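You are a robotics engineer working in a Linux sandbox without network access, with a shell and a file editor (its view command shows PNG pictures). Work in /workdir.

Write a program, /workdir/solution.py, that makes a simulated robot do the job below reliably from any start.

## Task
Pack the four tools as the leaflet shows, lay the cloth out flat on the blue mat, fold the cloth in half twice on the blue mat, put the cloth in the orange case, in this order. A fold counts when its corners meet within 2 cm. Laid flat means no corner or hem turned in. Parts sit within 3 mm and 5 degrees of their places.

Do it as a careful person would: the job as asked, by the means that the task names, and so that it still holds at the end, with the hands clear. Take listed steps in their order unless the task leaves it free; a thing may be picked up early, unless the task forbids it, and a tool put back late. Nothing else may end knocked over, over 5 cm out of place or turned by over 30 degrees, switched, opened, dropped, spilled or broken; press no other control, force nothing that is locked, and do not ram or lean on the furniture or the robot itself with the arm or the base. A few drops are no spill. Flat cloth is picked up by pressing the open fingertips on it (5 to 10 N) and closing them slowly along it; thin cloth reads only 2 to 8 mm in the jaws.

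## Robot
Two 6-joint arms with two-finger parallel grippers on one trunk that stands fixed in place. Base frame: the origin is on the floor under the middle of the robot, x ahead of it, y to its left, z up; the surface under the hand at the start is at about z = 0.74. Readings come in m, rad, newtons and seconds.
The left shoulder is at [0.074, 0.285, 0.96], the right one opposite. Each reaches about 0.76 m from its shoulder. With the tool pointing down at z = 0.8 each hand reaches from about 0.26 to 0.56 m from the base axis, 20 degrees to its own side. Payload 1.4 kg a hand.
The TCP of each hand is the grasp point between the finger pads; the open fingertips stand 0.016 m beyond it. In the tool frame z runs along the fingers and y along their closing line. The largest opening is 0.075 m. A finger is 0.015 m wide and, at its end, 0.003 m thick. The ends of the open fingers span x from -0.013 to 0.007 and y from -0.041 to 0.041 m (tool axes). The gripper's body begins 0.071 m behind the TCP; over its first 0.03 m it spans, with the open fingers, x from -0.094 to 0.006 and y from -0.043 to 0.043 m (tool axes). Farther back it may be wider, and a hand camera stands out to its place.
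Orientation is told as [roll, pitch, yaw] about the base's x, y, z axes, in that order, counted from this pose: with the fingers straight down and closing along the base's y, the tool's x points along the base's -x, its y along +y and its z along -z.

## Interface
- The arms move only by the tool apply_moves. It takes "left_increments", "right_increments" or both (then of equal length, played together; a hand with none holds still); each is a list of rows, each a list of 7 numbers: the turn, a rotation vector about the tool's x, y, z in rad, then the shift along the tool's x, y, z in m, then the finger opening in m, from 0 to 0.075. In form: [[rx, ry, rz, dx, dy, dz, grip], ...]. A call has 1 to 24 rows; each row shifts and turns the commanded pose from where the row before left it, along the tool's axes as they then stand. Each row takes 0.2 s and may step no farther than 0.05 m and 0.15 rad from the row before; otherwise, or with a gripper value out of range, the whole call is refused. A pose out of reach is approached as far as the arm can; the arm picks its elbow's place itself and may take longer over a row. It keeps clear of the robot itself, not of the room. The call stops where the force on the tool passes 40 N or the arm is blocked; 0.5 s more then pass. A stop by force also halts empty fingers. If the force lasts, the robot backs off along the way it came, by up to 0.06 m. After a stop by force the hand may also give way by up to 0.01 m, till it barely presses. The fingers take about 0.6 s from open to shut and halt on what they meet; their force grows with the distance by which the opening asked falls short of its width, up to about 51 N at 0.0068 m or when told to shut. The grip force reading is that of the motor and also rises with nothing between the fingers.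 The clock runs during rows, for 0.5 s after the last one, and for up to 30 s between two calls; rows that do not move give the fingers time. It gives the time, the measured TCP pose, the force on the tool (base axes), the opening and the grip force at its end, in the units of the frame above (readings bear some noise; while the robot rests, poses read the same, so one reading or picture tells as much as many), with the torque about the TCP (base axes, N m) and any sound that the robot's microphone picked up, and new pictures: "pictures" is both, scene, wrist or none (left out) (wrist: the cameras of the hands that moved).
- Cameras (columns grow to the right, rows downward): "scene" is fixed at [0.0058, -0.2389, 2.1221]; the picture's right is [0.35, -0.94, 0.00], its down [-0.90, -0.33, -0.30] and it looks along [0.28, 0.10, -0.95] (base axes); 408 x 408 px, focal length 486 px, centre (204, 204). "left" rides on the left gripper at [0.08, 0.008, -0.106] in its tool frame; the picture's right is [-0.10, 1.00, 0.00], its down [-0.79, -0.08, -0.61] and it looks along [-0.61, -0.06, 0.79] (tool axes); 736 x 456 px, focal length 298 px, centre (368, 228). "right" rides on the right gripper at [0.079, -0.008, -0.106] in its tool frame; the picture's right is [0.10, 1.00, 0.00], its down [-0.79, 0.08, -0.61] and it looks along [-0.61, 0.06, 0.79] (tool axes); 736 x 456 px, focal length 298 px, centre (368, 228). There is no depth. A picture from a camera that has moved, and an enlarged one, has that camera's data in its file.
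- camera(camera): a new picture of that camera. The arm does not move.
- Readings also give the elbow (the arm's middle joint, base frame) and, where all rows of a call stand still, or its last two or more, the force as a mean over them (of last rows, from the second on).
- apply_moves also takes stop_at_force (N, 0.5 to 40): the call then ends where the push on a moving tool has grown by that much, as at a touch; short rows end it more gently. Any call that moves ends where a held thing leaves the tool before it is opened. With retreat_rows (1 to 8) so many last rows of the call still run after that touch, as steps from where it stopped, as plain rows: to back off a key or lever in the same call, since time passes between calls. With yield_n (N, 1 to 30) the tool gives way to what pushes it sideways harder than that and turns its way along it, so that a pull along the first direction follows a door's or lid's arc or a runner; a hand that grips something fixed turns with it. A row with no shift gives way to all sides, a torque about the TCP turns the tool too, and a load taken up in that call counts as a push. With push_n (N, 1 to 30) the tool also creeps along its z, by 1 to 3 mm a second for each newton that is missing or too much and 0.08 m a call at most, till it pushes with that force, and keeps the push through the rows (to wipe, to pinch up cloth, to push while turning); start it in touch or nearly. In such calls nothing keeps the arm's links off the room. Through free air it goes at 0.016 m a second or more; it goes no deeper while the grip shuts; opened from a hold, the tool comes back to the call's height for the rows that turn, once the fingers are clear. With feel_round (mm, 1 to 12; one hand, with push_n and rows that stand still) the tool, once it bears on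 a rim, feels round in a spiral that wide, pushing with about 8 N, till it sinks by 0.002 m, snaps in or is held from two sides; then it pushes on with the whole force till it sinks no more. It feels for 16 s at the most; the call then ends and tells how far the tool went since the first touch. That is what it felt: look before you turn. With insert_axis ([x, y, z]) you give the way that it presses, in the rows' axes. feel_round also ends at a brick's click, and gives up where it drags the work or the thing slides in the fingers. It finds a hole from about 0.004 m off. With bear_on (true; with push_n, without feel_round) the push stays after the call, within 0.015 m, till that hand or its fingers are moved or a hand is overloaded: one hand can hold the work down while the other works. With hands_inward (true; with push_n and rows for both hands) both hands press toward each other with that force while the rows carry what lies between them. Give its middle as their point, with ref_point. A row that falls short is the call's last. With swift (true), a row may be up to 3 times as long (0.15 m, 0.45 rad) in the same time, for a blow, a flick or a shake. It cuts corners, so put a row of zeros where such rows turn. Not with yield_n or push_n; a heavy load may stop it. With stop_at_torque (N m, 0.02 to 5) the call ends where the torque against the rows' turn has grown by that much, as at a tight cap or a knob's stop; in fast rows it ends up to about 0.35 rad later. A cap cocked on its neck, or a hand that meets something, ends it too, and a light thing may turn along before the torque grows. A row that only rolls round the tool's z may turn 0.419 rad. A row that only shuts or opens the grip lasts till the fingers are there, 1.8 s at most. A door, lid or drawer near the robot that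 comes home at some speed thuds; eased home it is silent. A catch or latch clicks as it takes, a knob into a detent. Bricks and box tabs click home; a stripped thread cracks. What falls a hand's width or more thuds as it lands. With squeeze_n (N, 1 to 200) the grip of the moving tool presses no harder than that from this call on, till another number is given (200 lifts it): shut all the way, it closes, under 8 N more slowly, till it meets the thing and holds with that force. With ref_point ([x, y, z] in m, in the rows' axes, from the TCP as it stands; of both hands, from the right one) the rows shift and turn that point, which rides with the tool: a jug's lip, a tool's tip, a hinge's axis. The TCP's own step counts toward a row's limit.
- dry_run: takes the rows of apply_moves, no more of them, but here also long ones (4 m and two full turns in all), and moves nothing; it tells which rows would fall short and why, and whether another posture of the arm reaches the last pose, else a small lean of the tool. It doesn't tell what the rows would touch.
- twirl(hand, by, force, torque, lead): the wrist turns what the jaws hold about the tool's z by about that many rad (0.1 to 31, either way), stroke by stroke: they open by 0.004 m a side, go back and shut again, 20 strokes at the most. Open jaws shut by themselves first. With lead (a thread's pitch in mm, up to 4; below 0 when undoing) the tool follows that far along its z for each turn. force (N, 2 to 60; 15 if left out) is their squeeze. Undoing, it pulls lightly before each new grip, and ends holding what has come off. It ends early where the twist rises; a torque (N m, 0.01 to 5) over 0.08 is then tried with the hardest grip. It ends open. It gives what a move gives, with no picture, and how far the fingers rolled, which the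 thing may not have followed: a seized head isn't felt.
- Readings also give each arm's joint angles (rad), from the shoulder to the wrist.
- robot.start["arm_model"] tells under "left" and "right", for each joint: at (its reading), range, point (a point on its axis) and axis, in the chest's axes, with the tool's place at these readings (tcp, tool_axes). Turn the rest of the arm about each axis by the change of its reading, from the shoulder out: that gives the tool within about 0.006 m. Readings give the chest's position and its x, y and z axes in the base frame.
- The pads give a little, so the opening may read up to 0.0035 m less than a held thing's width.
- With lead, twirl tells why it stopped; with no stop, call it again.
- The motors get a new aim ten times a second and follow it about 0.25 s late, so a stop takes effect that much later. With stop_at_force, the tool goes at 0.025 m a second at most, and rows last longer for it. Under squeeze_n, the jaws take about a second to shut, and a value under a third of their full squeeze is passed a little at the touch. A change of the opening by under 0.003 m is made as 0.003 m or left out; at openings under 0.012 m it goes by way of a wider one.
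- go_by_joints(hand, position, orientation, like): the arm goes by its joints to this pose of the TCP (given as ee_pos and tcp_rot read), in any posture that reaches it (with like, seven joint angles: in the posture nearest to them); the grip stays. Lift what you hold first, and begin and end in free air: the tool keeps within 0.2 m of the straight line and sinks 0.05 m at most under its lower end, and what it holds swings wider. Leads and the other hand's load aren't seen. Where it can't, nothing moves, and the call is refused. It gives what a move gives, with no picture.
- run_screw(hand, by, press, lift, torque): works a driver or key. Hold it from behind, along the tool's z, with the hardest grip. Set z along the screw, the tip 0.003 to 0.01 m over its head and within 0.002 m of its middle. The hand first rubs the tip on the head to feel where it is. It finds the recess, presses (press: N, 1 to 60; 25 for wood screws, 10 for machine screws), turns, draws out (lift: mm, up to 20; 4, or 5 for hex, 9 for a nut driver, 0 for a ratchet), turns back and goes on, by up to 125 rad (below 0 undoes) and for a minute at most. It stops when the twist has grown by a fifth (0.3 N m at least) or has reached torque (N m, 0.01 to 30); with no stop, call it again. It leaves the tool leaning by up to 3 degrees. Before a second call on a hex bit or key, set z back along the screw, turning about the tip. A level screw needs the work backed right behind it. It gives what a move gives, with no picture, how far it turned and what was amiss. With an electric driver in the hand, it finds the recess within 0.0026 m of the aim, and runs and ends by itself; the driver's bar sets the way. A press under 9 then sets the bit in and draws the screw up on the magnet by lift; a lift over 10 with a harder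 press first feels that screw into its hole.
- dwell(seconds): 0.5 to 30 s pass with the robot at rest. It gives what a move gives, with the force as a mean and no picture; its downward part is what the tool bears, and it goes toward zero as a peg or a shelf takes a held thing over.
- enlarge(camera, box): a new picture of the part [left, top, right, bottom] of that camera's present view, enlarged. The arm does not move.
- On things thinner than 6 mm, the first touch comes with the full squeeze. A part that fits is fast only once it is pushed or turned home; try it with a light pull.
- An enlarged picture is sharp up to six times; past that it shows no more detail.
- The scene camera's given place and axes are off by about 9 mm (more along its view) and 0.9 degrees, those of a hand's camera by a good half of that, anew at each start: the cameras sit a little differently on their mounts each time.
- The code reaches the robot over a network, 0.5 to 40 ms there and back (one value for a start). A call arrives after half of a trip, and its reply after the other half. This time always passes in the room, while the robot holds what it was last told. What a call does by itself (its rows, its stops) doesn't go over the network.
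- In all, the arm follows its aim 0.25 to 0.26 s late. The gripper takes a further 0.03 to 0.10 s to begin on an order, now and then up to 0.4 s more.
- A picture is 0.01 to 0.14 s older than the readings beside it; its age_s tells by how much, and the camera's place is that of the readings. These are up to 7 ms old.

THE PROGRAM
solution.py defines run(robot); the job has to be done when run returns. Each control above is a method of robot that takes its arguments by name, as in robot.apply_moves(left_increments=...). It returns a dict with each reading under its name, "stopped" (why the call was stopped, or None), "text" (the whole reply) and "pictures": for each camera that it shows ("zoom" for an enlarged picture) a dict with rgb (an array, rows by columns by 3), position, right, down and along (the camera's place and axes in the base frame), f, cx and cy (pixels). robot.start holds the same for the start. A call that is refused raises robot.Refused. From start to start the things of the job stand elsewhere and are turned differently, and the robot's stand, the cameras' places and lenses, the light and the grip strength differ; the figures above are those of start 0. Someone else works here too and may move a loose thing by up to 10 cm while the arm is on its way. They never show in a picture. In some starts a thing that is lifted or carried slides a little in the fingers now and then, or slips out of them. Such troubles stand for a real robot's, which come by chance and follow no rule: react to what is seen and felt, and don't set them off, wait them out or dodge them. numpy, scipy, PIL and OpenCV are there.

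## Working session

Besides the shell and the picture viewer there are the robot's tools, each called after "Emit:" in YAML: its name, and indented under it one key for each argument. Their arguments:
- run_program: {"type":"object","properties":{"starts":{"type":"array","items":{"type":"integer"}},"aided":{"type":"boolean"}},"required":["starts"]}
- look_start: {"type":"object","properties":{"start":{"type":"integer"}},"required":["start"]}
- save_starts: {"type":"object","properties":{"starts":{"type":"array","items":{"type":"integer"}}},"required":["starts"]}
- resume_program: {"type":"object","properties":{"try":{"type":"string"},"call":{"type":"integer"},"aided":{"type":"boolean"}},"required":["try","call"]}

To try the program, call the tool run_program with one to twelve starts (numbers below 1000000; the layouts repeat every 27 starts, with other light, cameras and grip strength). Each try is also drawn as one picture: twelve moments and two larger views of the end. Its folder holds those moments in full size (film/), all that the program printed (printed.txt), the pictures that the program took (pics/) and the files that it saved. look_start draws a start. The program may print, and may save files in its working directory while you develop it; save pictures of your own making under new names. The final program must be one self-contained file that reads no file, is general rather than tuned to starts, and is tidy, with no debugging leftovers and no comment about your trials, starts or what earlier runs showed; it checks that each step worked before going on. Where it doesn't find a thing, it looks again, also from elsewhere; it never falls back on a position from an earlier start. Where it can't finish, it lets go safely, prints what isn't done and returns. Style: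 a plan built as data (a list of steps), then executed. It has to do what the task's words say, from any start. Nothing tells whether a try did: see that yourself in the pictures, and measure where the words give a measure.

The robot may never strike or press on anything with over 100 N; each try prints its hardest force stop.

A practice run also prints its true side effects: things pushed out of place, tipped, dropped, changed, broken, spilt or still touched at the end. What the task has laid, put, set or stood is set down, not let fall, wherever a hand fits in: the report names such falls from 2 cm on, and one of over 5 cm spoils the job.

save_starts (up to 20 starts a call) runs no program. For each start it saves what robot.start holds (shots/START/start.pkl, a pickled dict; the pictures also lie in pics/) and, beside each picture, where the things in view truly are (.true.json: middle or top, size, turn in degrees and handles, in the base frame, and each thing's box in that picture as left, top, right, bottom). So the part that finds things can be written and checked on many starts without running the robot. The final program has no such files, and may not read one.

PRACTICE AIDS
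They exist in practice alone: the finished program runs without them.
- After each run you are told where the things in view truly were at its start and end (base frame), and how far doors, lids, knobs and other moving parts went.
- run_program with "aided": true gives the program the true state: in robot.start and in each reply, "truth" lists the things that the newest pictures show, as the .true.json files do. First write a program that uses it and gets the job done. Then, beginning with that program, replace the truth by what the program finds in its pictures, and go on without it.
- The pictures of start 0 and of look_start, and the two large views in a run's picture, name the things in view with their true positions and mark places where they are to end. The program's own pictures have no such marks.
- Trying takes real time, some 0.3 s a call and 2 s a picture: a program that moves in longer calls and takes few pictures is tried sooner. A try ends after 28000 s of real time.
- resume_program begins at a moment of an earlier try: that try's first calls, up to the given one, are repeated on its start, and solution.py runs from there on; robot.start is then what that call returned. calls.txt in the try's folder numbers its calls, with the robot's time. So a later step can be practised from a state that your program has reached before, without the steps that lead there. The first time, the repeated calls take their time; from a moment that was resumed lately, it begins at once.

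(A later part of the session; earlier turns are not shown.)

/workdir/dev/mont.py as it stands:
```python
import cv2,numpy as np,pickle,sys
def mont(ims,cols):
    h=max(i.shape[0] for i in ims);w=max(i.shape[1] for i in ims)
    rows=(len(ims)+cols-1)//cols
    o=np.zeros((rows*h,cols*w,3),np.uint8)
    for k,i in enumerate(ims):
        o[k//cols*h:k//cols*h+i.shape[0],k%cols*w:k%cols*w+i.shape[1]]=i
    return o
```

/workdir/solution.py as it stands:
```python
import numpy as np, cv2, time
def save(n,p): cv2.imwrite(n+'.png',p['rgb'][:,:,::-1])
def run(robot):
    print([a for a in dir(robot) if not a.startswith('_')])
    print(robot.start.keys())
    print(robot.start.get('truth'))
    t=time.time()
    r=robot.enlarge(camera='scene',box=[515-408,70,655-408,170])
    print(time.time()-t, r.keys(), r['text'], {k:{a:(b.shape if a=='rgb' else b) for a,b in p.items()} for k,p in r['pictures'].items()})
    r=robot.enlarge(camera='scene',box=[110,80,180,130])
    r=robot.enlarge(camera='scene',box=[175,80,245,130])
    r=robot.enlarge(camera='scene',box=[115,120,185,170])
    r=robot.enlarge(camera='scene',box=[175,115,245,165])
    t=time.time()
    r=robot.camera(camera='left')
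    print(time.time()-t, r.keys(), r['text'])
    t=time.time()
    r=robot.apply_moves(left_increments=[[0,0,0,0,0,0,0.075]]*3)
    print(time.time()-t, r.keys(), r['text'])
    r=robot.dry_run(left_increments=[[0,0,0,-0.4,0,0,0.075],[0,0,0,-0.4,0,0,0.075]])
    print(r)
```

Emit:
run_program:
  starts: [16]
  aided: true

```text
start 16: the program ran to its end; ended at 1 s after 8 calls; force stops 0; side effects: none; picture: runs/004_start16/film.png
truly, at the start (base frame, m): screen spray middle [0.737, -0.293, 0.793], turned 53.0 degrees; module puller middle [0.635, -0.436, 0.772], turned -113.0 degrees; dusting brush middle [0.446, -0.508, 0.785], turned 60.0 degrees; pocket torch middle [0.631, -0.22, 0.782], turned 152.0 degrees; cloth middle [0.391, 0.344, 0.758], its own corners [[0.288, 0.414, 0.746], [0.319, 0.346, 0.742], [0.405, 0.233, 0.744], [0.478, 0.361, 0.78]], 26% lying open; blue mat top [0.41, 0.01, 0.742], turned -90.0 degrees; orange case top [0.338, -0.325, 0.744], turned -90.0 degrees; service case middle [0.375, -0.325, 0.758], turned -90.0 degrees; brush holder middle [0.57, -0.295, 0.749], turned -90.0 degrees
truly, at the end (base frame, m): screen spray middle [0.737, -0.293, 0.793], turned 53.0 degrees; module puller middle [0.635, -0.436, 0.772], turned -113.0 degrees; dusting brush middle [0.446, -0.508, 0.785], turned 60.0 degrees; pocket torch middle [0.631, -0.22, 0.782], turned 152.0 degrees; cloth middle [0.391, 0.344, 0.758], its own corners [[0.288, 0.414, 0.746], [0.319, 0.346, 0.742], [0.405, 0.233, 0.744], [0.478, 0.361, 0.78]], 26% lying open; blue mat top [0.41, 0.01, 0.742], turned -90.0 degrees; orange case top [0.338, -0.325, 0.744], turned -90.0 degrees; service case middle [0.375, -0.325, 0.758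], turned -90.0 degrees; brush holder middle [0.57, -0.295, 0.749], turned -90.0 degrees
ft_contact_force: [-0.2, -0.6, 0.4]
left_mean force: [-0.17, 0.01, 0.09]
left_wrist_torque: [-0.01, -0.01, -0.02]
left_opening: 0.075
left_grip_force: 0.1
left_joint angles: [0.822, 0.4, 0.0, 1.414, 1.325, 1.576, 0.819]
left_elbow: [0.1441, 0.2099, 1.2031]
right_ee_pos: [0.3235, -0.226, 0.9614]
right_tcp_rot: [0.005, -0.002, 0.0]
right_contact_force: [0.1, 0.0, 0.7]
right_mean force: [-0.2, -0.07, 0.12]
right_wrist_torque: [-0.02, 0.01, -0.06]
right_opening: 0.075
right_grip_force: 0.1
right_joint angles: [0.234, 0.168, 0.0, 1.716, 1.255, 1.566, 0.234]
right_elbow: [0.1219, -0.2848, 1.2202]
left joints allow a turn about the tool's z of: [2.967, -1.222]
chest position: [-0.0, -0.0, 0.96]
chest axes: [[1.0, 0.0, 0.0], [0.0, 1.0, 0.0], [0.0, 0.0, 1.0]]
{'stopped': None, 'text': 'left hand would fall short: row 1, 2 (row 1: joint 4 at its end (1 is at the shoulder); short by 0.297 m and 0.0 rad; no clear posture reaches the last pose from here)', 'left hand would fall short': 'row 1, 2 (row 1: joint 4 at its end (1 is at the shoulder); short by 0.297 m and 0.0 rad; no clear posture reaches the last pose from here)', 'truth': [{'name': 'screen spray', 'centre': [0.737, -0.293, 0.793], 'size': [0.034, 0.034, 0.106], 'yaw': 53.0, 'tilt': 0, 'foot_top_z': [0.74, 0.846]}, {'name': 'module puller', 'centre': [0.635, -0.436, 0.772], 'size': [0.032, 0.06, 0.064], 'yaw': -113.0, 'tilt': 0, 'foot_top_z': [0.74, 0.804]}, {'name': 'dusting brush', 'centre': [0.446, -0.508, 0.785], 'size': [0.041, 0.013, 0.09], 'yaw': 60.0, 'tilt': 0, 'foot_top_z': [0.74, 0.829]}, {'name': 'pocket torch', 'centre': [0.631, -0.22, 0.782], 'size': [0.026, 0.026, 0.084], 'yaw': 152.0, 'tilt': 0, 'foot_top_z': [0.74, 0.824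]}, {'name': 'cloth', 'centre': [0.391, 0.344, 0.758], 'corners': [[0.288, 0.414, 0.746], [0.364, 0.237, 0.748], [0.506, 0.34, 0.756], [0.472, 0.41, 0.752]], 'top_z': 0.8, 'own_corners': [[0.288, 0.414, 0.746], [0.319, 0.346, 0.742], [0.405, 0.233, 0.744], [0.478, 0.361, 0.78]], 'lies_open': 0.26}, {'name': 'blue mat', 'top': [0.41, 0.01, 0.742], 'size': [0.41, 0.4], 'yaw': -90.0}, {'name': 'orange case', 'top': [0.338, -0.325, 0.744], 'size': [0.204, 0.204], 'yaw': -90.0}, {'name': 'service case', 'centre': [0.375, -0.325, 0.758], 'size': [0.212, 0.286, 0.036], 'yaw': -90.0, 'tilt': 0, 'foot_top_z': [0.74, 0.776]}, {'name': 'brush holder', 'centre': [0.57, -0.295, 0.749], 'size': [0.068, 0.044, 0.018], 'yaw': -90.0, 'tilt': 0, 'foot_top_z': [0.74, 0.758]}], 'pictures': {}}
```

```bash
cd /workdir; ls -R runs/004_start16; cat runs/004_start16/printed.txt | cut -c1-1500; cat runs/004_start16/calls.txt
```

```text
runs/004_start16:
calls.txt
film
film.png
pics
printed.txt
solution.py

runs/004_start16/film:
00_0s.png
01_0s.png
02_0s.png
03_0s.png
04_0s.png
05_0s.png
06_1s.png
07_1s.png
08_1s.png
09_1s.png
10_1s.png
11_1s.png

runs/004_start16/pics:
000_left.json
000_left.png
000_right.json
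000_right.png
000_scene.json
000_scene.png
001_zoom.json
001_zoom.png
002_zoom.json
002_zoom.png
003_zoom.json
003_zoom.png
004_zoom.json
004_zoom.png
005_zoom.json
005_zoom.png
006_left.json
006_left.png
['Refused', 'start']
dict_keys(['stopped', 'text', 'time_s', 'left_ee_pos', 'left_tcp_rot', 'left_contact_force', 'left_wrist_torque', 'left_opening', 'left_grip_force', 'left_joint angles', 'left_elbow', 'right_ee_pos', 'right_tcp_rot', 'right_contact_force', 'right_wrist_torque', 'right_opening', 'right_grip_force', 'right_joint angles', 'right_elbow', 'chest position', 'chest axes', 'truth', 'pictures', 'arm_model'])
[{'name': 'screen spray', 'centre': [0.737, -0.293, 0.793], 'size': [0.034, 0.034, 0.106], 'yaw': 53.0, 'tilt': 0, 'foot_top_z': [0.74, 0.846]}, {'name': 'module puller', 'centre': [0.635, -0.436, 0.772], 'size': [0.032, 0.06, 0.064], 'yaw': -113.0, 'tilt': 0, 'foot_top_z': [0.74, 0.804]}, {'name': 'dusting brush', 'centre': [0.446, -0.508, 0.785], 'size': [0.041, 0.013, 0.09], 'yaw': 60.0, 'tilt': 0, 'foot_top_z': [0.74, 0.829]}, {'name': 'pocket torch', 'centre': [0.631, -0.22, 0.782], 'size': [0.026, 0.026, 0.084], 'yaw': 152.0, 'tilt': 0, 'foot_top_z': [0.74, 0.824]}, {'name': 'cloth', 'centre': [0.391, 0.344, 0.758], 'corners': [[0.288, 0.414, 0.746], [0.364, 0.237, 0.748], [0.506, 0.34, 0.756], [0.472, 0.41, 0.752]], 'top_z': 0.8, 'own_corners': [[0.288, 0.414, 0.746], [0.319, 0.346, 0.742], [0.405, 0.233, 0.744], [0.478, 0.361, 0.78]], 'lies_open': 0.26}, {'name': 'blue mat', 'top': [0.41, 0.01, 0.742], 'size': [0.41, 0.4], 'yaw': -90.0}, {'name': 'orange case', 'top': [0.338, -0.325, 0.744], 'size': [0.204, 0.204], 'yaw': -90.0}, {'name': 'service case', 'centre': [0.375, -0.325, 0.758], 'size': [0.212, 0.286, 0.036], 'yaw': -90.0, 'tilt': 0, 'foot_top_z':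 [0.74, 0.776]}, {'name': 'brush holder', 'centre': [0.57, -0.295, 0.749], 'size': [0.068, 0.044, 0.018], 'yaw': -90.0, 'tilt': 0, 'foot_top_z': [0.74, 0.758]}]
0.8038809299468994 dict_keys(['stopped', 'text', '2.91 times; it has an f, cx and cy of its own', 'truth', 'pictures']) 2.91 times; it has an f, cx and cy of its own {'zoom': {'position': array([ 0.127 , -0.0614,  1.823 ]), 'right': array([-0.0992, -0.9951,  0.    ]), 'down': array([-0.9449,  0.0942, -0.3135]), 'along': array([ 0.312 , -0.0311, -0.9496]), 'f': 889.7, 'cx': 282.7, 'cy': 448.8, 'age_s': 0.075, 'rgb': (408, 408, 3)}}
0.8424859046936035 dict_keys(['stopped', 'text', 'taken', 'truth', 'pictures']) taken
1.1094083786010742 dict_keys(['stopped', 'text', 'time_s', 'left_ee_pos', 'left_tcp_rot', 'left_contact_force', 'left_mean force', 'left_wrist_torque', 'left_opening', 'left_grip_force', 'left_joint angles', 'left_elbow', 'right_ee_pos', 'right_tcp_rot', 'right_contact_force', 'right_mean force', 'right_wrist_torque', 'right_opening', 'right_grip_force', 'right_joint angles', 'right_elbow', "left joints allow a turn about the tool's z of", 'chest position', 'chest axes', 'truth', 'pictures']) time_s: 1.4
left_ee_pos: [0.2726, 0.0252, 0.9622]
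left_tcp_rot: [0.0, -0.007, -0.004]
left_contact_force: [-0.2, -0.6, 0.4]
left_mean force: [-0.17, 0.01, 0.09]
left_wrist_torque: [-0.01, -0.01, -0.02]
left_opening: 0.075
left_grip_force: 0.1
left_joint angles: [0.822, 0.4, 0.0, 1.414, 1.325, 1.576, 0.819]
left_elbow: [0.1441, 0.2099, 1.2031]
right_ee_pos: [0.3235, -0.226, 0.9614]
right_tcp_rot: [0.005, -0.002, 0.0]
right_contact_force: [0.1, 0.0, 0.7]
right_mean force: [-0.2, -0.07, 0.12]
right_wrist_torque: [-0.02, 0.01, -0.06]
right_opening: 0.075
right_grip_force: 0.1
right_joint angles: [0.234, 0.168, 0.0, 1.716, 1.255, 1.566, 0.234]
right_elbow: [0.1219, -0.2848, 1.2202]
left joints allow a turn about the tool's z of: [2.967, -1.222]
chest position: [-0.0, -0.0, 0.96]
chest axes: [[1.0, 0.0, 0.0], [0.0, 1.0, 0.0], [0.0, 0.0, 1.0]]
{'stopped': None, 'text': 'left hand would fall short: row 1, 2 (row 1: joint 4 at its end (1 is at the shoulder); short by 0.297 m and 0.0 rad; no clear posture reaches the last pose from here)', 'left hand would fall short': 'row 1, 2 (row 1: joint 4 at its end (1 is at the shoulder); short by 0.297 m and 0.0 rad; no clear posture reaches the last pose from here)', 'truth': [{'name': 'screen spray', 'centre': [0.737, -0.293, 0.793], 'size': [0.034, 0.034, 0.106], 'yaw': 53.0, 'tilt': 0, 'foot_top_z': [0.74, 0.846]}, {'name': 'module puller', 'centre': [0.635, -0.436, 0.772], 'size': [0.032, 0.06, 0.064], 'yaw': -113.0, 'tilt': 0, 'foot_top_z': [0.74, 0.804]}, {'name': 'dusting brush', 'centre': [0.446, -0.508, 0.785], 'size': [0.041, 0.013, 0.09], 'yaw': 60.0, 'tilt': 0, 'foot_top_z': [0.74, 0.829]}, {'name': 'pocket torch', 'centre': [0.631, -0.22, 0.782], 'size': [0.026, 0.026, 0.084], 'yaw': 152.0, 'tilt': 0, 'foot_top_z': [0.74, 0.824]}, {'name': 'cloth', 'centre': [0.391, 0.344, 0.758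], 'corners': [[0.288, 0.414, 0.746], [0.364, 0.237, 0.748], [0.506, 0.34, 0.756], [0.472, 0.41, 0.752]], 'top_z': 0.8, 'own_corners': [[0.288, 0.414, 0.746], [0.319, 0.346, 0.742], [0.405, 0.233, 0.744], [0.478, 0.361, 0.78]], 'lies_open': 0.26}, {'name': 'blue mat', 'top': [0.41, 0.01, 0.742], 'size': [0.41, 0.4], 'yaw': -90.0}, {'name': 'orange case', 'top': [0.338, -0.325, 0.744], 'size': [0.204, 0.204], 'yaw': -90.0}, {'name': 'service case', 'centre': [0.375, -0.325, 0.758], 'size': 
1 0.1 s enlarge
2 0.1 s enlarge
3 0.2 s enlarge
4 0.2 s enlarge
5 0.2 s enlarge
6 0.3 s camera
7 1.4 s apply_moves
8 1.5 s dry_run
```

```bash
cd /workdir; python3 -c "
import sys;sys.path.insert(0,'dev')
from mont import *
ims=[cv2.resize(cv2.imread(f'runs/004_start16/pics/00{k}_zoom.png'),None,fx=2,fy=2,interpolation=cv2.INTER_CUBIC) for k in range(2,6)]
cv2.imwrite('dev/m1.png',mont(ims,2))"
```

```text
(no output)
```

View /workdir/dev/m1.png

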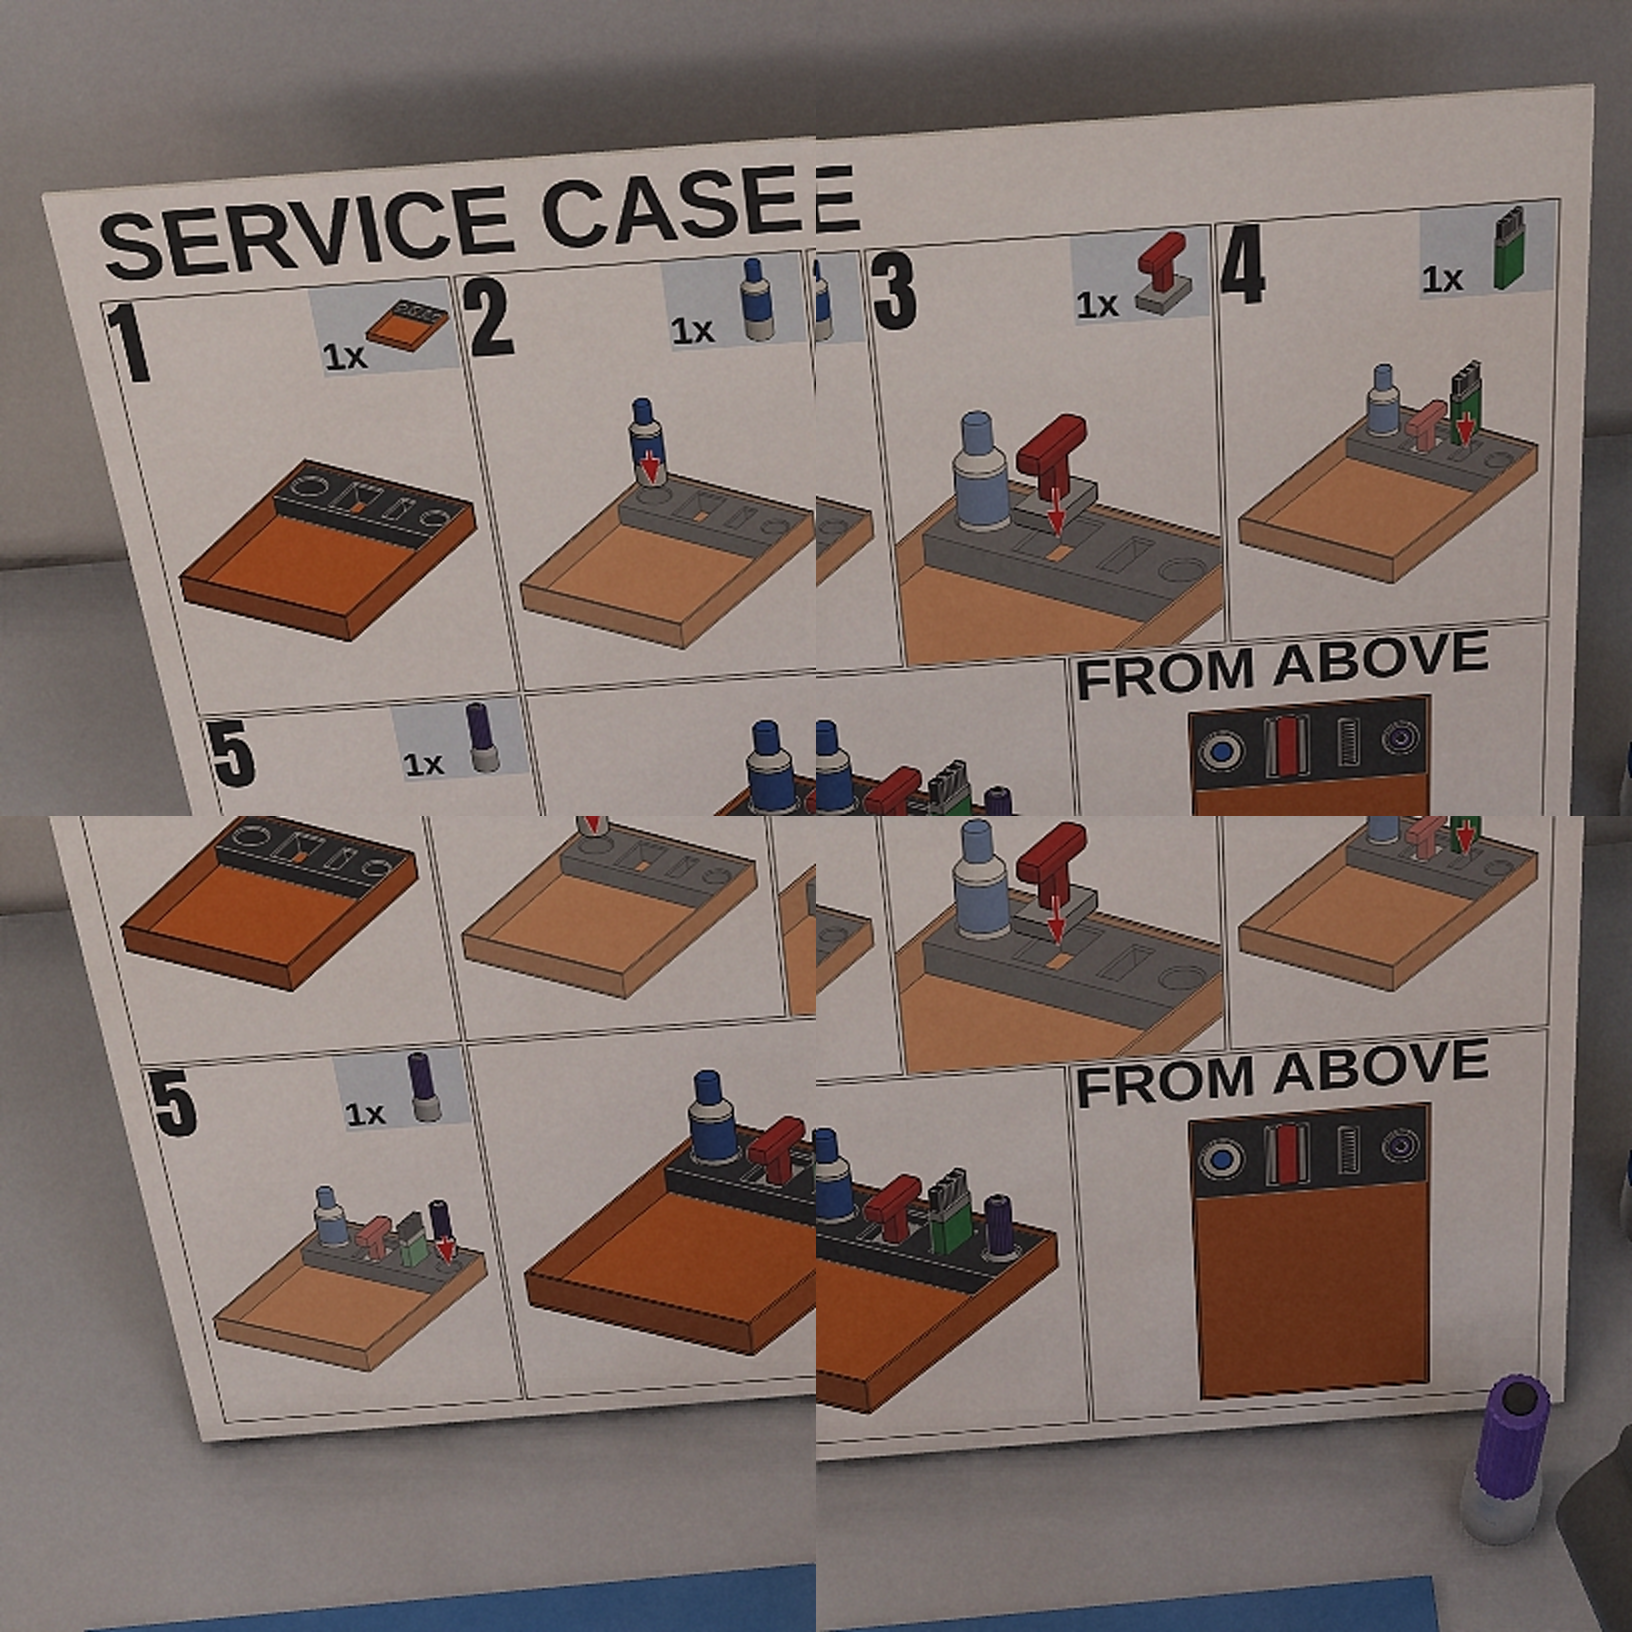

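View /workdir/runs/004_start16/film.png

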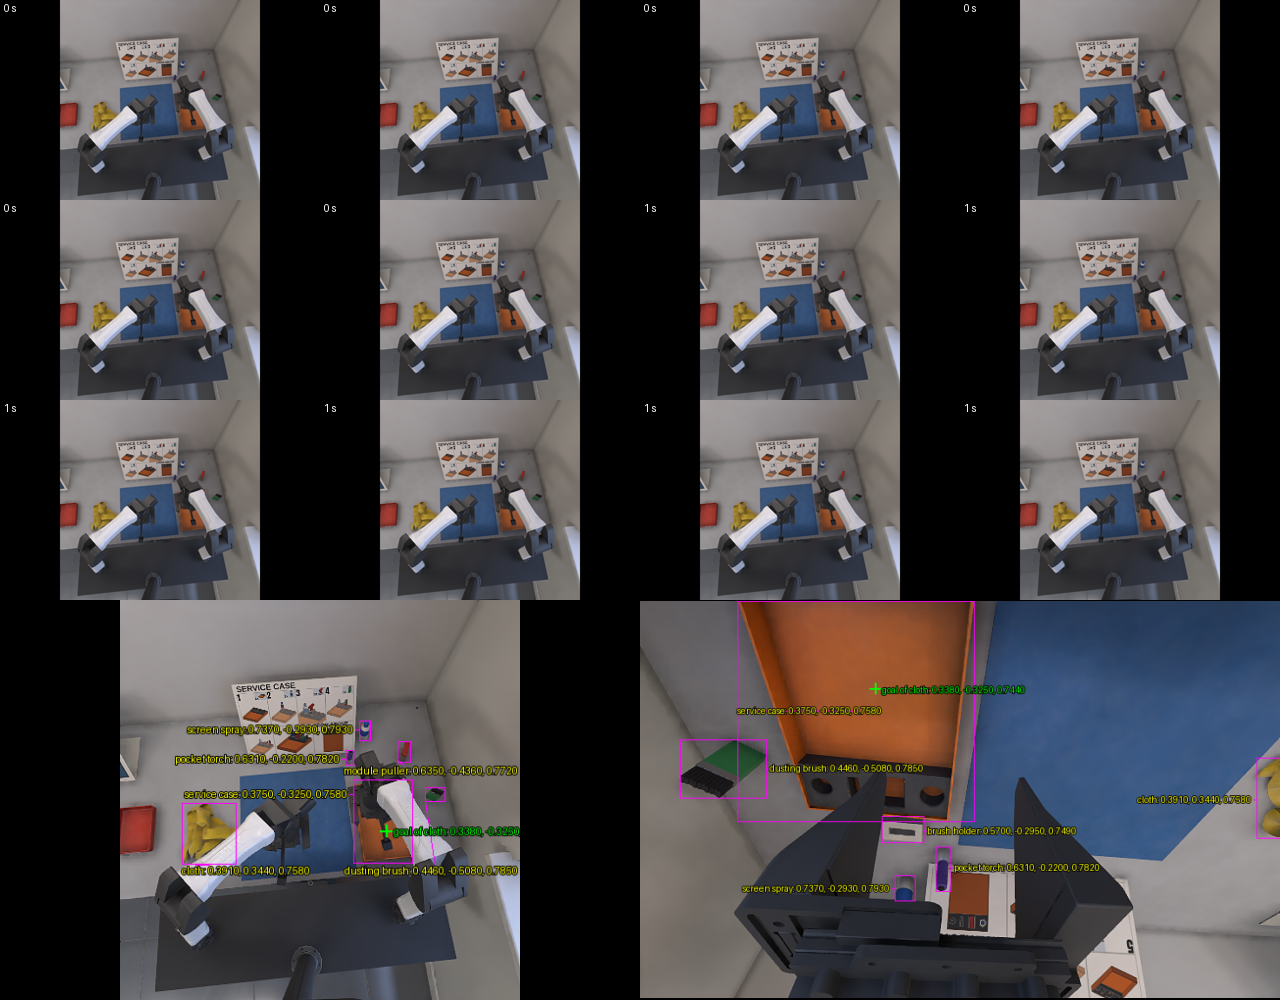

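```bash
cd /workdir; cat > dev/lib0.py <<'E'
import numpy as np, cv2, time, pickle
from scipy.spatial.transform import Rotation as Rot
R0=np.diag([-1.,1,-1])
def rv(v): return cv2.Rodrigues(np.asarray(v,float))[0]
def logr(R): return Rot.from_matrix(R).as_rotvec()
def rpy(a): return Rot.from_euler('xyz',a).as_matrix()@R0
def orient(yaw=0,tilt=0,side=0,spin=0):
    return rv([0,0,yaw])@rv([0,-tilt,0])@rv([side,0,0])@rv([0,0,spin])@R0
LOG=[]
class Bot:
    def __init__(s,robot):
        s.r=robot; s.last=robot.start
        s.cmd={h:s.pose(h) for h in('left','right')}
        s.grip={h:float(np.clip(s.last[h+'_opening'],0,0.075)) for h in('left','right')}
        LOG.append(('start',None,s.slim(robot.start)))
    def slim(s,r):
        d={k:v for k,v in r.items() if k!='pictures'}
        d['pictures']={c:{a:b for a,b in p.items() if a!='rgb'} for c,p in r['pictures'].items()}
        return d
    def call(s,name,**k):
        t=time.time()
        r=getattr(s.r,name)(**k)
        if 'left_ee_pos' in r: s.last=r
        d=s.slim(r); d['real']=time.time()-t; d['cmd']={h:(c[0].copy(),c[1].copy()) for h,c in s.cmd.items()}
        LOG.append((name,k,d))
        pickle.dump(LOG,open('log.pkl','wb'))
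        return r
    def pose(s,h): return np.array(s.last[h+'_ee_pos']),rpy(s.last[h+'_tcp_rot'])
    def path(s,goals,step=0.04,turn=0.14,n=None,hold=0,**k):
        # goals: {hand:(p,R,grip)}
        N=1
        for h,(p,R,g) in goals.items():
            p0,Rc=s.cmd[h]
            if p is not None: N=max(N,np.linalg.norm(np.array(p)-p0)/step)
            if R is not None: N=max(N,np.linalg.norm(logr(Rc.T@R))/turn)
        N=max(int(np.ceil(N)),n or 1)
        rows={}
        for h,(p,R,g) in goals.items():
            p0,Rc=s.cmd[h]
            p=p0 if p is None else np.array(p,float); R=Rc if R is None else R
            g0=s.grip[h]; g=g0 if g is None else g
            w=logr(Rc.T@R)/N; d=(p-p0)/N; rr=[]
            for i in range(N):
                rr.append([*map(float,w),*map(float,Rc.T@d),float(np.clip(g0+(g-g0)*(i+1)/N,0,0.075))]); Rc=Rc@rv(w)
            rr+= [[0,0,0,0,0,0,float(g)]]*hold
            rows[h]=rr; s.cmd[h]=(p,R); s.grip[h]=g
        N+=hold
        pics=k.pop('pictures','none')
        for i in range(0,N,24):
            r=s.call('apply_moves',**{h+'_increments':rows[h][i:i+24] for h in rows},pictures=pics if i+24>=N else 'none',**k)
            if r['stopped']:
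                print('stopped:',r['stopped'])
                for h in rows: s.cmd[h]=s.pose(h)
                break
        return r
    def go(s,h,p=None,R=None,g=None,**k): return s.path({h:(p,R,g)},**k)
    def err(s,h):
        p,R=s.pose(h);pc,Rc=s.cmd[h]
        return np.round((p-pc)*1000,1),np.round(np.degrees(logr(R@Rc.T)),2)
    def truth(s,name):
        for n,k,d in LOG[::-1]:
            for t in d.get('truth') or []:
                if t['name']==name: return t
E
cat > dev/e1.py <<'E'
def run(robot):
    b=Bot(robot)
    mat=np.array(b.truth('blue mat')['top']); case=np.array(b.truth('service case')['centre'])
    b.path({'left':([0.3,0.35,1.0],orient(),None),'right':([0.3,-0.3,1.0],orient(),None)},pictures='both')
    for h in 'left','right': print(h,b.err(h))
    for i in range(2):
        b.go('right'); print('zero',b.err('right'))
    for i in range(4):
        b.go('right',b.cmd['right'][0]+[0.001,0,0]); print('1mm x',b.err('right'),b.last['right_contact_force'])
    rng=np.random.default_rng(1)
    for h,sg in (('right',-1),('left',1)):
        for i in range(16):
            p=np.array([rng.uniform(0.27,0.42),mat[1]+sg*rng.uniform(0.0,0.22),rng.uniform(0.88,1.0)])
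            R=orient(rng.uniform(-0.5,0.5)-sg*0.3,rng.uniform(-0.5,0.0),rng.uniform(-0.25,0.25))
            r=b.go(h,p,R,pictures='wrist')
            print(h,i,np.round(p,3),b.err(h),r[h+'_contact_force'],round(LOG[-1][2]['real'],2),r['time_s'])
        b.go(h,[0.3,sg*0.4,1.0],orient())
    print(r['text'])
E
cat dev/lib0.py dev/e1.py > solution.py
```

```text
(no output)
```

Emit:
run_program:
  starts: [16]
  aided: true

```text
start 16: the program ran to its end; ended at 55 s after 41 calls; force stops 0; side effects: none; picture: runs/005_start16/film.png
truly, at the start (base frame, m): screen spray middle [0.737, -0.293, 0.793], turned 53.0 degrees; module puller middle [0.635, -0.436, 0.772], turned -113.0 degrees; dusting brush middle [0.446, -0.508, 0.785], turned 60.0 degrees; pocket torch middle [0.631, -0.22, 0.782], turned 152.0 degrees; cloth middle [0.391, 0.344, 0.758], its own corners [[0.288, 0.414, 0.746], [0.319, 0.346, 0.742], [0.405, 0.233, 0.744], [0.478, 0.361, 0.78]], 26% lying open; blue mat top [0.41, 0.01, 0.742], turned -90.0 degrees; orange case top [0.338, -0.325, 0.744], turned -90.0 degrees; service case middle [0.375, -0.325, 0.758], turned -90.0 degrees; brush holder middle [0.57, -0.295, 0.749], turned -90.0 degrees
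truly, at the end (base frame, m): screen spray middle [0.737, -0.293, 0.793], turned 53.0 degrees; module puller middle [0.635, -0.436, 0.772], turned -113.0 degrees; dusting brush middle [0.446, -0.508, 0.785], turned 60.0 degrees; pocket torch middle [0.631, -0.22, 0.782], turned 152.0 degrees; cloth middle [0.391, 0.344, 0.758], its own corners [[0.288, 0.414, 0.746], [0.319, 0.346, 0.742], [0.405, 0.233, 0.744], [0.478, 0.361, 0.78]], 26% lying open; blue mat top [0.41, 0.01, 0.742], turned -90.0 degrees; orange case top [0.338, -0.325, 0.744], turned -90.0 degrees; service case middle [0.375, -0.325, 0.758], turned -90.0 degrees; brush holder middle [0.57, -0.295, 0.749], turned -90.0 degrees; scrap tray middle [0.43, 0.595, 0.755], turned -90.0 degrees
 -2.59,  8.41])) [-1.9, 0.8, -1.4] 2.0 33.9
left 2 [0.419 0.064 0.911] (array([-64.4,  81.1,  38.2]), array([-14.55,  -2.01,  26.83])) [-2.1, 2.5, -1.2] 1.36 34.7
left 3 [0.375 0.038 0.925] (array([-48.2,  67.4,  43. ]), array([-13.88,  -2.02,  26.03])) [3.0, -0.8, 0.6] 1.76 36.0
left 4 [0.358 0.195 0.967] (array([-117.2,   45.8,    4.9]), array([-14.28,  -2.16,  26.18])) [1.0, -0.2, -1.1] 2.17 37.6
left 5 [0.286 0.055 0.914] (array([-46.9,  26. ,  43.6]), array([-14.45,  -1.55,  26.43])) [-2.1, 1.3, -1.0] 1.88 39.2
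left 6 [0.416 0.18  0.975] (array([-121. ,   77.2,    6.2]), array([-14.79,  -2.49,  26.43])) [-1.9, -0.3, -0.1] 2.35 40.7
left 7 [0.373 0.12  0.889] (array([-81.6,  49. ,  27. ]), array([-13.91,  -2.49,  26.52])) [-2.1, 1.6, -0.5] 1.73 42.1
left 8 [0.346 0.183 0.915] (array([-105.9,   30.4,    8.9]), array([-14.49,  -1.96,  25.92])) [1.5, 0.8, -0.5] 2.07 43.3
left 9 [0.415 0.098 0.915] (array([-82.9,  73.8,  29.5]), array([-14.54,  -2.27,  26.45])) [-2.8, 0.4, -0.8] 1.99 44.4
left 10 [0.298 0.096 0.908] (array([-62.2,  19.2,  30.7]), array([-14.86,  -1.59,  26.41])) [1.8, -0.4, 0.6] 1.72 45.6
left 11 [0.364 0.163 0.943] (array([-102.8,   47.2,   10.8]), array([-14.48,  -2.03,  26.56])) [1.1, -0.5, 0.9] 1.96 47.0
left 12 [0.3   0.227 0.971] (array([-124.9,   17.6,   -4.5]), array([-13.85,  -2.34,  26.3 ])) [1.0, -0.7, 1.1] 2.11 48.1
left 13 [0.327 0.121 0.882] (array([-77.4,  23.9,  27.2]), array([-14.87,  -2.11,  26.09])) [1.2, 0.1, 0.8] 1.98 49.6
left 14 [0.382 0.107 0.905] (array([-80.7,  56.4,  26.9]), array([-14.14,  -2.05,  26.22])) [-2.3, -0.4, -0.6] 1.91 51.1
left 15 [0.42  0.068 0.982] (array([-72.5,  96.5,  32.8]), array([-14.59,  -1.84,  26.95])) [1.9, 0.0, 2.0] 1.9 52.7
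time_s: 52.7
left_ee_pos: [0.3474, 0.1642, 1.0147]
left_tcp_rot: [-0.189, 0.073, 0.257]
left_contact_force: [1.9, 0.0, 2.0]
left_wrist_torque: [-0.01, 0.04, 0.0]
left_opening: 0.075
left_grip_force: 0.1
left_joint angles: [0.269, 0.283, 0.0, 1.389, 1.436, 1.372, 0.534]
left_elbow: [0.1501, 0.2753, 1.2141]
right_ee_pos: [0.1723, -0.3072, 0.929]
right_tcp_rot: [0.215, 0.047, -0.766]
right_contact_force: [1.0, 0.0, -0.2]
right_wrist_torque: [-0.01, -0.02, -0.01]
right_opening: 0.075
right_grip_force: 0.0
right_joint angles: [-0.501, -0.511, 0.0, 2.429, 1.211, 1.351, 0.272]
right_elbow: [-0.0359, -0.248, 1.19]
left joints allow a turn about the tool's z of: [2.618, -1.571]
chest position: [-0.0, -0.0, 0.96]
chest axes: [[1.0, 0.0, 0.0], [0.0, 1.0, 0.0], [0.0, 0.0, 1.0]]
```

```bash
cd /workdir; d=$(ls -d runs/* | tail -1); ls $d; cat $d/printed.txt | cut -c1-200
```

```text
calls.txt
film
film.png
log.pkl
pics
printed.txt
solution.py
left (array([0.1, 2.7, 0.8]), array([ 0.52, -0.11,  0.23]))
right (array([-0.7,  0.9, -3. ]), array([ 0.11,  0.17, -0.  ]))
zero (array([-0.6,  0.9, -3. ]), array([ 0.11,  0.17, -0.11]))
zero (array([-0.6,  0.8, -3. ]), array([ 0.11,  0.17, -0.11]))
1mm x (array([-0.8,  1.3, -1.2]), array([ 0.11,  0.11, -0.  ])) [-1.8, 0.1, -1.7]
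1mm x (array([-0.8,  1.4, -0.8]), array([0.06, 0.  , 0.11])) [-1.8, 0.0, 0.1]
1mm x (array([-1. ,  1.1, -0.5]), array([0.06, 0.  , 0.  ])) [-0.3, 0.6, -0.4]
1mm x (array([-0.6,  1.2,  0. ]), array([ 0.06, -0.11,  0.  ])) [-0.8, -0.2, -0.7]
right 0 [ 0.347 -0.199  0.897] (array([-0.3,  0.4,  1.1]), array([ 0.37, -0.37, -0.27])) [-1.4, -1.1, -0.9] 2.69 8.7
right 1 [ 0.394 -0.08   0.946] (array([ 0.9, -2.7, -0.9]), array([-0.14, -0.11,  0.1 ])) [4.3, 2.1, 1.5] 3.06 10.7
right 2 [ 0.319 -0.163  0.916] (array([49.4, 57.1, 13.9]), array([  2.92, -12.  , -17.12])) [2.7, 0.9, -0.2] 1.47 11.7
right 3 [ 0.301 -0.048  0.97 ] (array([70.6, 50.4, 18. ]), array([  2.17, -11.34, -16.82])) [-2.6, -2.2, -2.1] 2.06 13.0
right 4 [ 0.414 -0.149  0.945] (array([13.4, 62.4, 39.7]), array([  3.16, -15.73, -17.2 ])) [1.8, 0.5, -0.1] 1.85 14.2
right 5 [ 0.347 -0.015  0.955] (array([ 76.4, -54.8,  30.6]), array([  6.42,  -2.71, -42.37])) [-1.7, -0.8, -1.1] 1.44 15.0
right 6 [ 0.276 -0.106  0.935] (array([37.4, 22.5, 17.5]), array([  5.91,  -2.35, -42.11])) [2.1, 0.1, 0.6] 2.4 16.7
right 7 [ 0.359 -0.047  0.981] (array([ 47.2, -51.8,  21.9]), array([  6.13,  -2.95, -42.1 ])) [-5.5, -0.8, -1.5] 2.09 18.2
right 8 [ 0.292 -0.17   0.962] (array([-11.4,  26.8,   9. ]), array([  5.94,  -2.99, -42.21])) [2.0, 0.4, 0.5] 1.72 19.6
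right 9 [ 0.299 -0.008  0.983] (array([ 60.3, -52.8,  16.7]), array([  8.12,   2.91, -43.18])) [-3.0, -2.0, -2.1] 2.14 21.0
right 10 [0.311 0.008 0.957] (array([ 51.5, -68.1,  35.4]), array([ 12.39,   2.39, -37.47])) [-3.4, -2.6, -2.7] 1.17 21.8
right 11 [ 0.302 -0.131  0.977] (array([-1. ,  2. ,  7.6]), array([ 12.22,  -4.67, -42.67])) [1.9, 1.2, 0.9] 1.43 23.0
right 12 [ 0.404 -0.083  0.951] (array([  7.3, -77.9,  17.2]), array([ 12.19,  -4.19, -42.28])) [2.0, 0.0, 1.2] 2.32 25.1
right 13 [ 0.394 -0.185  0.959] (array([-55.8, -41.7,  -4.4]), array([ 12.87,  -4.36, -42.62])) [2.5, 1.0, 0.5] 1.95 26.5
right 14 [ 0.395 -0.004  0.979] (array([  19.7, -141.7,   14.3]), array([ 10.43,  -8.27, -41.29])) [-1.9, -1.0, -1.5] 1.96 27.9
right 15 [ 0.374 -0.029  0.928] (array([  18.8, -111.8,    8. ]), array([  9.89,  -8.02, -40.83])) [2.6, -0.4, -0.1] 1.71 28.8
left 0 [0.286 0.149 0.926] (array([-1.3,  4.5,  2.1]), array([ 0.19, -0.02,  0.18])) [-1.5, 1.2, -0.1] 2.44 32.8
left 1 [0.4   0.149 0.977] (array([-48.6,   2.1, -20.3]), array([ 2.46, -2.59,  8.41])) [-1.9, 0.8, -1.4] 2.0 33.9
left 2 [0.419 0.064 0.911] (array([-64.4,  81.1,  38.2]), array([-14.55,  -2.01,  26.83])) [-2.1, 2.5, -1.2] 1.36 34.7
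left 3 [0.375 0.038 0.925] (array([-48.2,  67.4,  43. ]), array([-13.88,  -2.02,  26.03])) [3.0, -0.8, 0.6] 1.76 36.0
left 4 [0.358 0.195 0.967] (array([-117.2,   45.8,    4.9]), array([-14.28,  -2.16,  26.18])) [1.0, -0.2, -1.1] 2.17 37.6
left 5 [0.286 0.055 0.914] (array([-46.9,  26. ,  43.6]), array([-14.45,  -1.55,  26.43])) [-2.1, 1.3, -1.0] 1.88 39.2
left 6 [0.416 0.18  0.975] (array([-121. ,   77.2,    6.2]), array([-14.79,  -2.49,  26.43])) [-1.9, -0.3, -0.1] 2.35 40.7
left 7 [0.373 0.12  0.889] (array([-81.6,  49. ,  27. ]), array([-13.91,  -2.49,  26.52])) [-2.1, 1.6, -0.5] 1.73 42.1
left 8 [0.346 0.183 0.915] (array([-105.9,   30.4,    8.9]), array([-14.49,  -1.96,  25.92])) [1.5, 0.8, -0.5] 2.07 43.3
left 9 [0.415 0.098 0.915] (array([-82.9,  73.8,  29.5]), array([-14.54,  -2.27,  26.45])) [-2.8, 0.4, -0.8] 1.99 44.4
left 10 [0.298 0.096 0.908] (array([-62.2,  19.2,  30.7]), array([-14.86,  -1.59,  26.41])) [1.8, -0.4, 0.6] 1.72 45.6
left 11 [0.364 0.163 0.943] (array([-102.8,   47.2,   10.8]), array([-14.48,  -2.03,  26.56])) [1.1, -0.5, 0.9] 1.96 47.0
left 12 [0.3   0.227 0.971] (array([-124.9,   17.6,   -4.5]), array([-13.85,  -2.34,  26.3 ])) [1.0, -0.7, 1.1] 2.11 48.1
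left 13 [0.327 0.121 0.882] (array([-77.4,  23.9,  27.2]), array([-14.87,  -2.11,  26.09])) [1.2, 0.1, 0.8] 1.98 49.6
left 14 [0.382 0.107 0.905] (array([-80.7,  56.4,  26.9]), array([-14.14,  -2.05,  26.22])) [-2.3, -0.4, -0.6] 1.91 51.1
left 15 [0.42  0.068 0.982] (array([-72.5,  96.5,  32.8]), array([-14.59,  -1.84,  26.95])) [1.9, 0.0, 2.0] 1.9 52.7
time_s: 52.7
left_ee_pos: [0.3474, 0.1642, 1.0147]
left_tcp_rot: [-0.189, 0.073, 0.257]
left_contact_force: [1.9, 0.0, 2.0]
left_wrist_torque: [-0.01, 0.04, 0.0]
left_opening: 0.075
left_grip_force: 0.1
left_joint angles: [0.269, 0.283, 0.0, 1.389, 1.436, 1.372, 0.534]
left_elbow: [0.1501, 0.2753, 1.2141]
right_ee_pos: [0.1723, -0.3072, 0.929]
right_tcp_rot: [0.215, 0.047, -0.766]
right_contact_force: [1.0, 0.0, -0.2]
right_wrist_torque: [-0.01, -0.02, -0.01]
right_opening: 0.075
right_grip_force: 0.0
right_joint angles: [-0.501, -0.511, 0.0, 2.429, 1.211, 1.351, 0.272]
right_elbow: [-0.0359, -0.248, 1.19]
left joints allow a turn about the tool's z of: [2.618, -1.571]
chest position: [-0.0, -0.0, 0.96]
chest axes: [[1.0, 0.0, 0.0], [0.0, 1.0, 0.0], [0.0, 0.0, 1.0]]
```

```bash
cd /workdir; python3 -c "
import pickle
L=pickle.load(open('runs/005_start16/log.pkl','rb'))
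base=set(L[2][2].keys())
for i,(n,k,d) in enumerate(L[:14]):
    print(i,n,{a:d[a] for a in d if a not in base and a!='arm_model'},d['right_joint angles'], len(k['right_increments']) if k else '')
for i,(n,k,d) in enumerate(L[14:]):
    e={a:d[a] for a in d if a not in base and a!='arm_model'}
    if e: print(i+14,e)
print(base)
"; ls runs/005_start16/pics | head -20
```

```text
0 start {} [0.234, 0.168, 0.0, 1.716, 1.255, 1.566, 0.234] 
1 apply_moves {"left joints allow a turn about the tool's z of": [1.92, -2.269]} [0.002, 0.047, 0.0, 1.709, 1.389, 1.569, 0.003] 9
2 apply_moves {} [0.002, 0.047, 0.0, 1.709, 1.389, 1.569, 0.003] 1
3 apply_moves {} [0.002, 0.047, 0.0, 1.709, 1.389, 1.569, 0.003] 1
4 apply_moves {} [0.003, 0.049, 0.0, 1.702, 1.393, 1.569, 0.003] 1
5 apply_moves {} [0.005, 0.051, 0.0, 1.696, 1.395, 1.569, 0.003] 1
6 apply_moves {} [0.003, 0.054, 0.0, 1.693, 1.395, 1.569, 0.003] 1
7 apply_moves {} [0.003, 0.059, 0.0, 1.686, 1.396, 1.569, 0.003] 1
8 apply_moves {} [0.45, 0.609, 0.0, 1.464, 1.381, 1.702, -0.278] 6
9 apply_moves {} [0.475, 0.761, 0.0, 0.942, 1.525, 1.485, 0.642] 7
10 apply_moves {'right hand out of reach, approached as far as the arm can': 'row 2 (row 2: joint 4 at its end (1 is at the shoulder); short by 0.017 m and 0.087 rad)'} [0.464, 0.731, 0.0, 1.082, 1.529, 1.484, 0.489] 4
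11 apply_moves {} [0.606, 0.597, 0.0, 1.059, 1.311, 1.326, 0.841] 4
12 apply_moves {'right hand out of reach, approached as far as the arm can': 'row 3 (row 3: joint 4 at its end (1 is at the shoulder); short by 0.008 m and 0.017 rad)'} [0.339, 0.749, 0.0, 0.841, 1.513, 1.229, 0.574] 4
13 apply_moves {'right hand out of reach, approached as far as the arm can': 'row 1 (row 1: joint 4 at its end (1 is at the shoulder); short by 0.019 m and 0.07 rad)'} [0.386, 0.771, 0.0, 0.791, 1.525, 1.244, 0.564] 4
17 {'right hand out of reach, approached as far as the arm can': 'row 4 (row 4: joint 4 at its end (1 is at the shoulder); short by 0.013 m and 0.017 rad)'}
18 {'right hand out of reach, approached as far as the arm can': 'row 1 (row 1: joint 4 at its end (1 is at the shoulder); short by 0.008 m and 0.052 rad)'}
19 {'right hand out of reach, approached as far as the arm can': 'row 3 (row 3: joint 4 at its end (1 is at the shoulder); short by 0.011 m and 0.035 rad)'}
22 {'right hand out of reach, approached as far as the arm can': 'row 4 (row 4: joint 4 at its end (1 is at the shoulder); short by 0.023 m and 0.035 rad)'}
24 {'right hand out of reach, approached as far as the arm can': "row 8 (row 8: the arm would meet the robot's body; short by 0.033 m and 0.035 rad)"}
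25 {"left joints allow a turn about the tool's z of": [2.618, -1.745]}
26 {'left hand out of reach, approached as far as the arm can': 'row 3 (row 3: joint 4 at its end (1 is at the shoulder); short by 0.02 m and 0.052 rad)', "left joints allow a turn about the tool's z of": [2.269, -1.92]}
27 {'left hand out of reach, approached as far as the arm can': 'row 1 (row 1: joint 4 at its end (1 is at the shoulder); short by 0.017 m and 0.07 rad)', "left joints allow a turn about the tool's z of": [2.269, -1.92]}
28 {"left joints allow a turn about the tool's z of": [2.618, -1.571]}
29 {"left joints allow a turn about the tool's z of": [2.094, -2.094]}
30 {"left joints allow a turn about the tool's z of": [2.793, -1.396]}
31 {"left joints allow a turn about the tool's z of": [2.618, -1.745]}
32 {"left joints allow a turn about the tool's z of": [2.443, -1.745]}
33 {"left joints allow a turn about the tool's z of": [2.618, -1.745]}
34 {"left joints allow a turn about the tool's z of": [2.618, -1.571]}
35 {"left joints allow a turn about the tool's z of": [3.142, -1.047]}
36 {"left joints allow a turn about the tool's z of": [2.443, -1.92]}
37 {"left joints allow a turn about the tool's z of": [2.269, -1.571]}
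38 {"left joints allow a turn about the tool's z of": [2.793, -1.396]}
39 {"left joints allow a turn about the tool's z of": [2.793, -1.396]}
40 {"left joints allow a turn about the tool's z of": [2.618, -1.571]}
41 {"left joints allow a turn about the tool's z of": [0.349, -1.92]}
{'left_grip_force', 'left_elbow', 'truth', 'real', 'cmd', 'left_joint angles', 'right_contact_force', 'left_opening', 'left_ee_pos', 'chest axes', 'right_opening', 'right_tcp_rot', 'left_tcp_rot', 'text', 'right_mean force', 'time_s', 'chest position', 'left_contact_force', 'right_elbow', 'stopped', 'right_ee_pos', 'right_wrist_torque', 'right_grip_force', 'left_wrist_torque', 'right_joint angles', "right joints allow a turn about the tool's z of", 'left_mean force', 'pictures'}
000_left.json
000_left.png
000_right.json
000_right.png
000_scene.json
000_scene.png
001_left.json
001_left.png
001_right.json
001_right.png
001_scene.json
001_scene.png
008_right.json
008_right.png
010_right.json
010_right.png
011_right.json
011_right.png
012_right.json
012_right.png
```

```bash
cd /workdir; python3 -c "
import sys,glob;sys.path.insert(0,'dev')
from mont import *
f=sorted(glob.glob('runs/005_start16/pics/*_right.png'))
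ims=[cv2.imread(x) for x in f[1:7]]
cv2.imwrite('dev/m1.png',mont(ims,2))"
```

```text
(no output)
```

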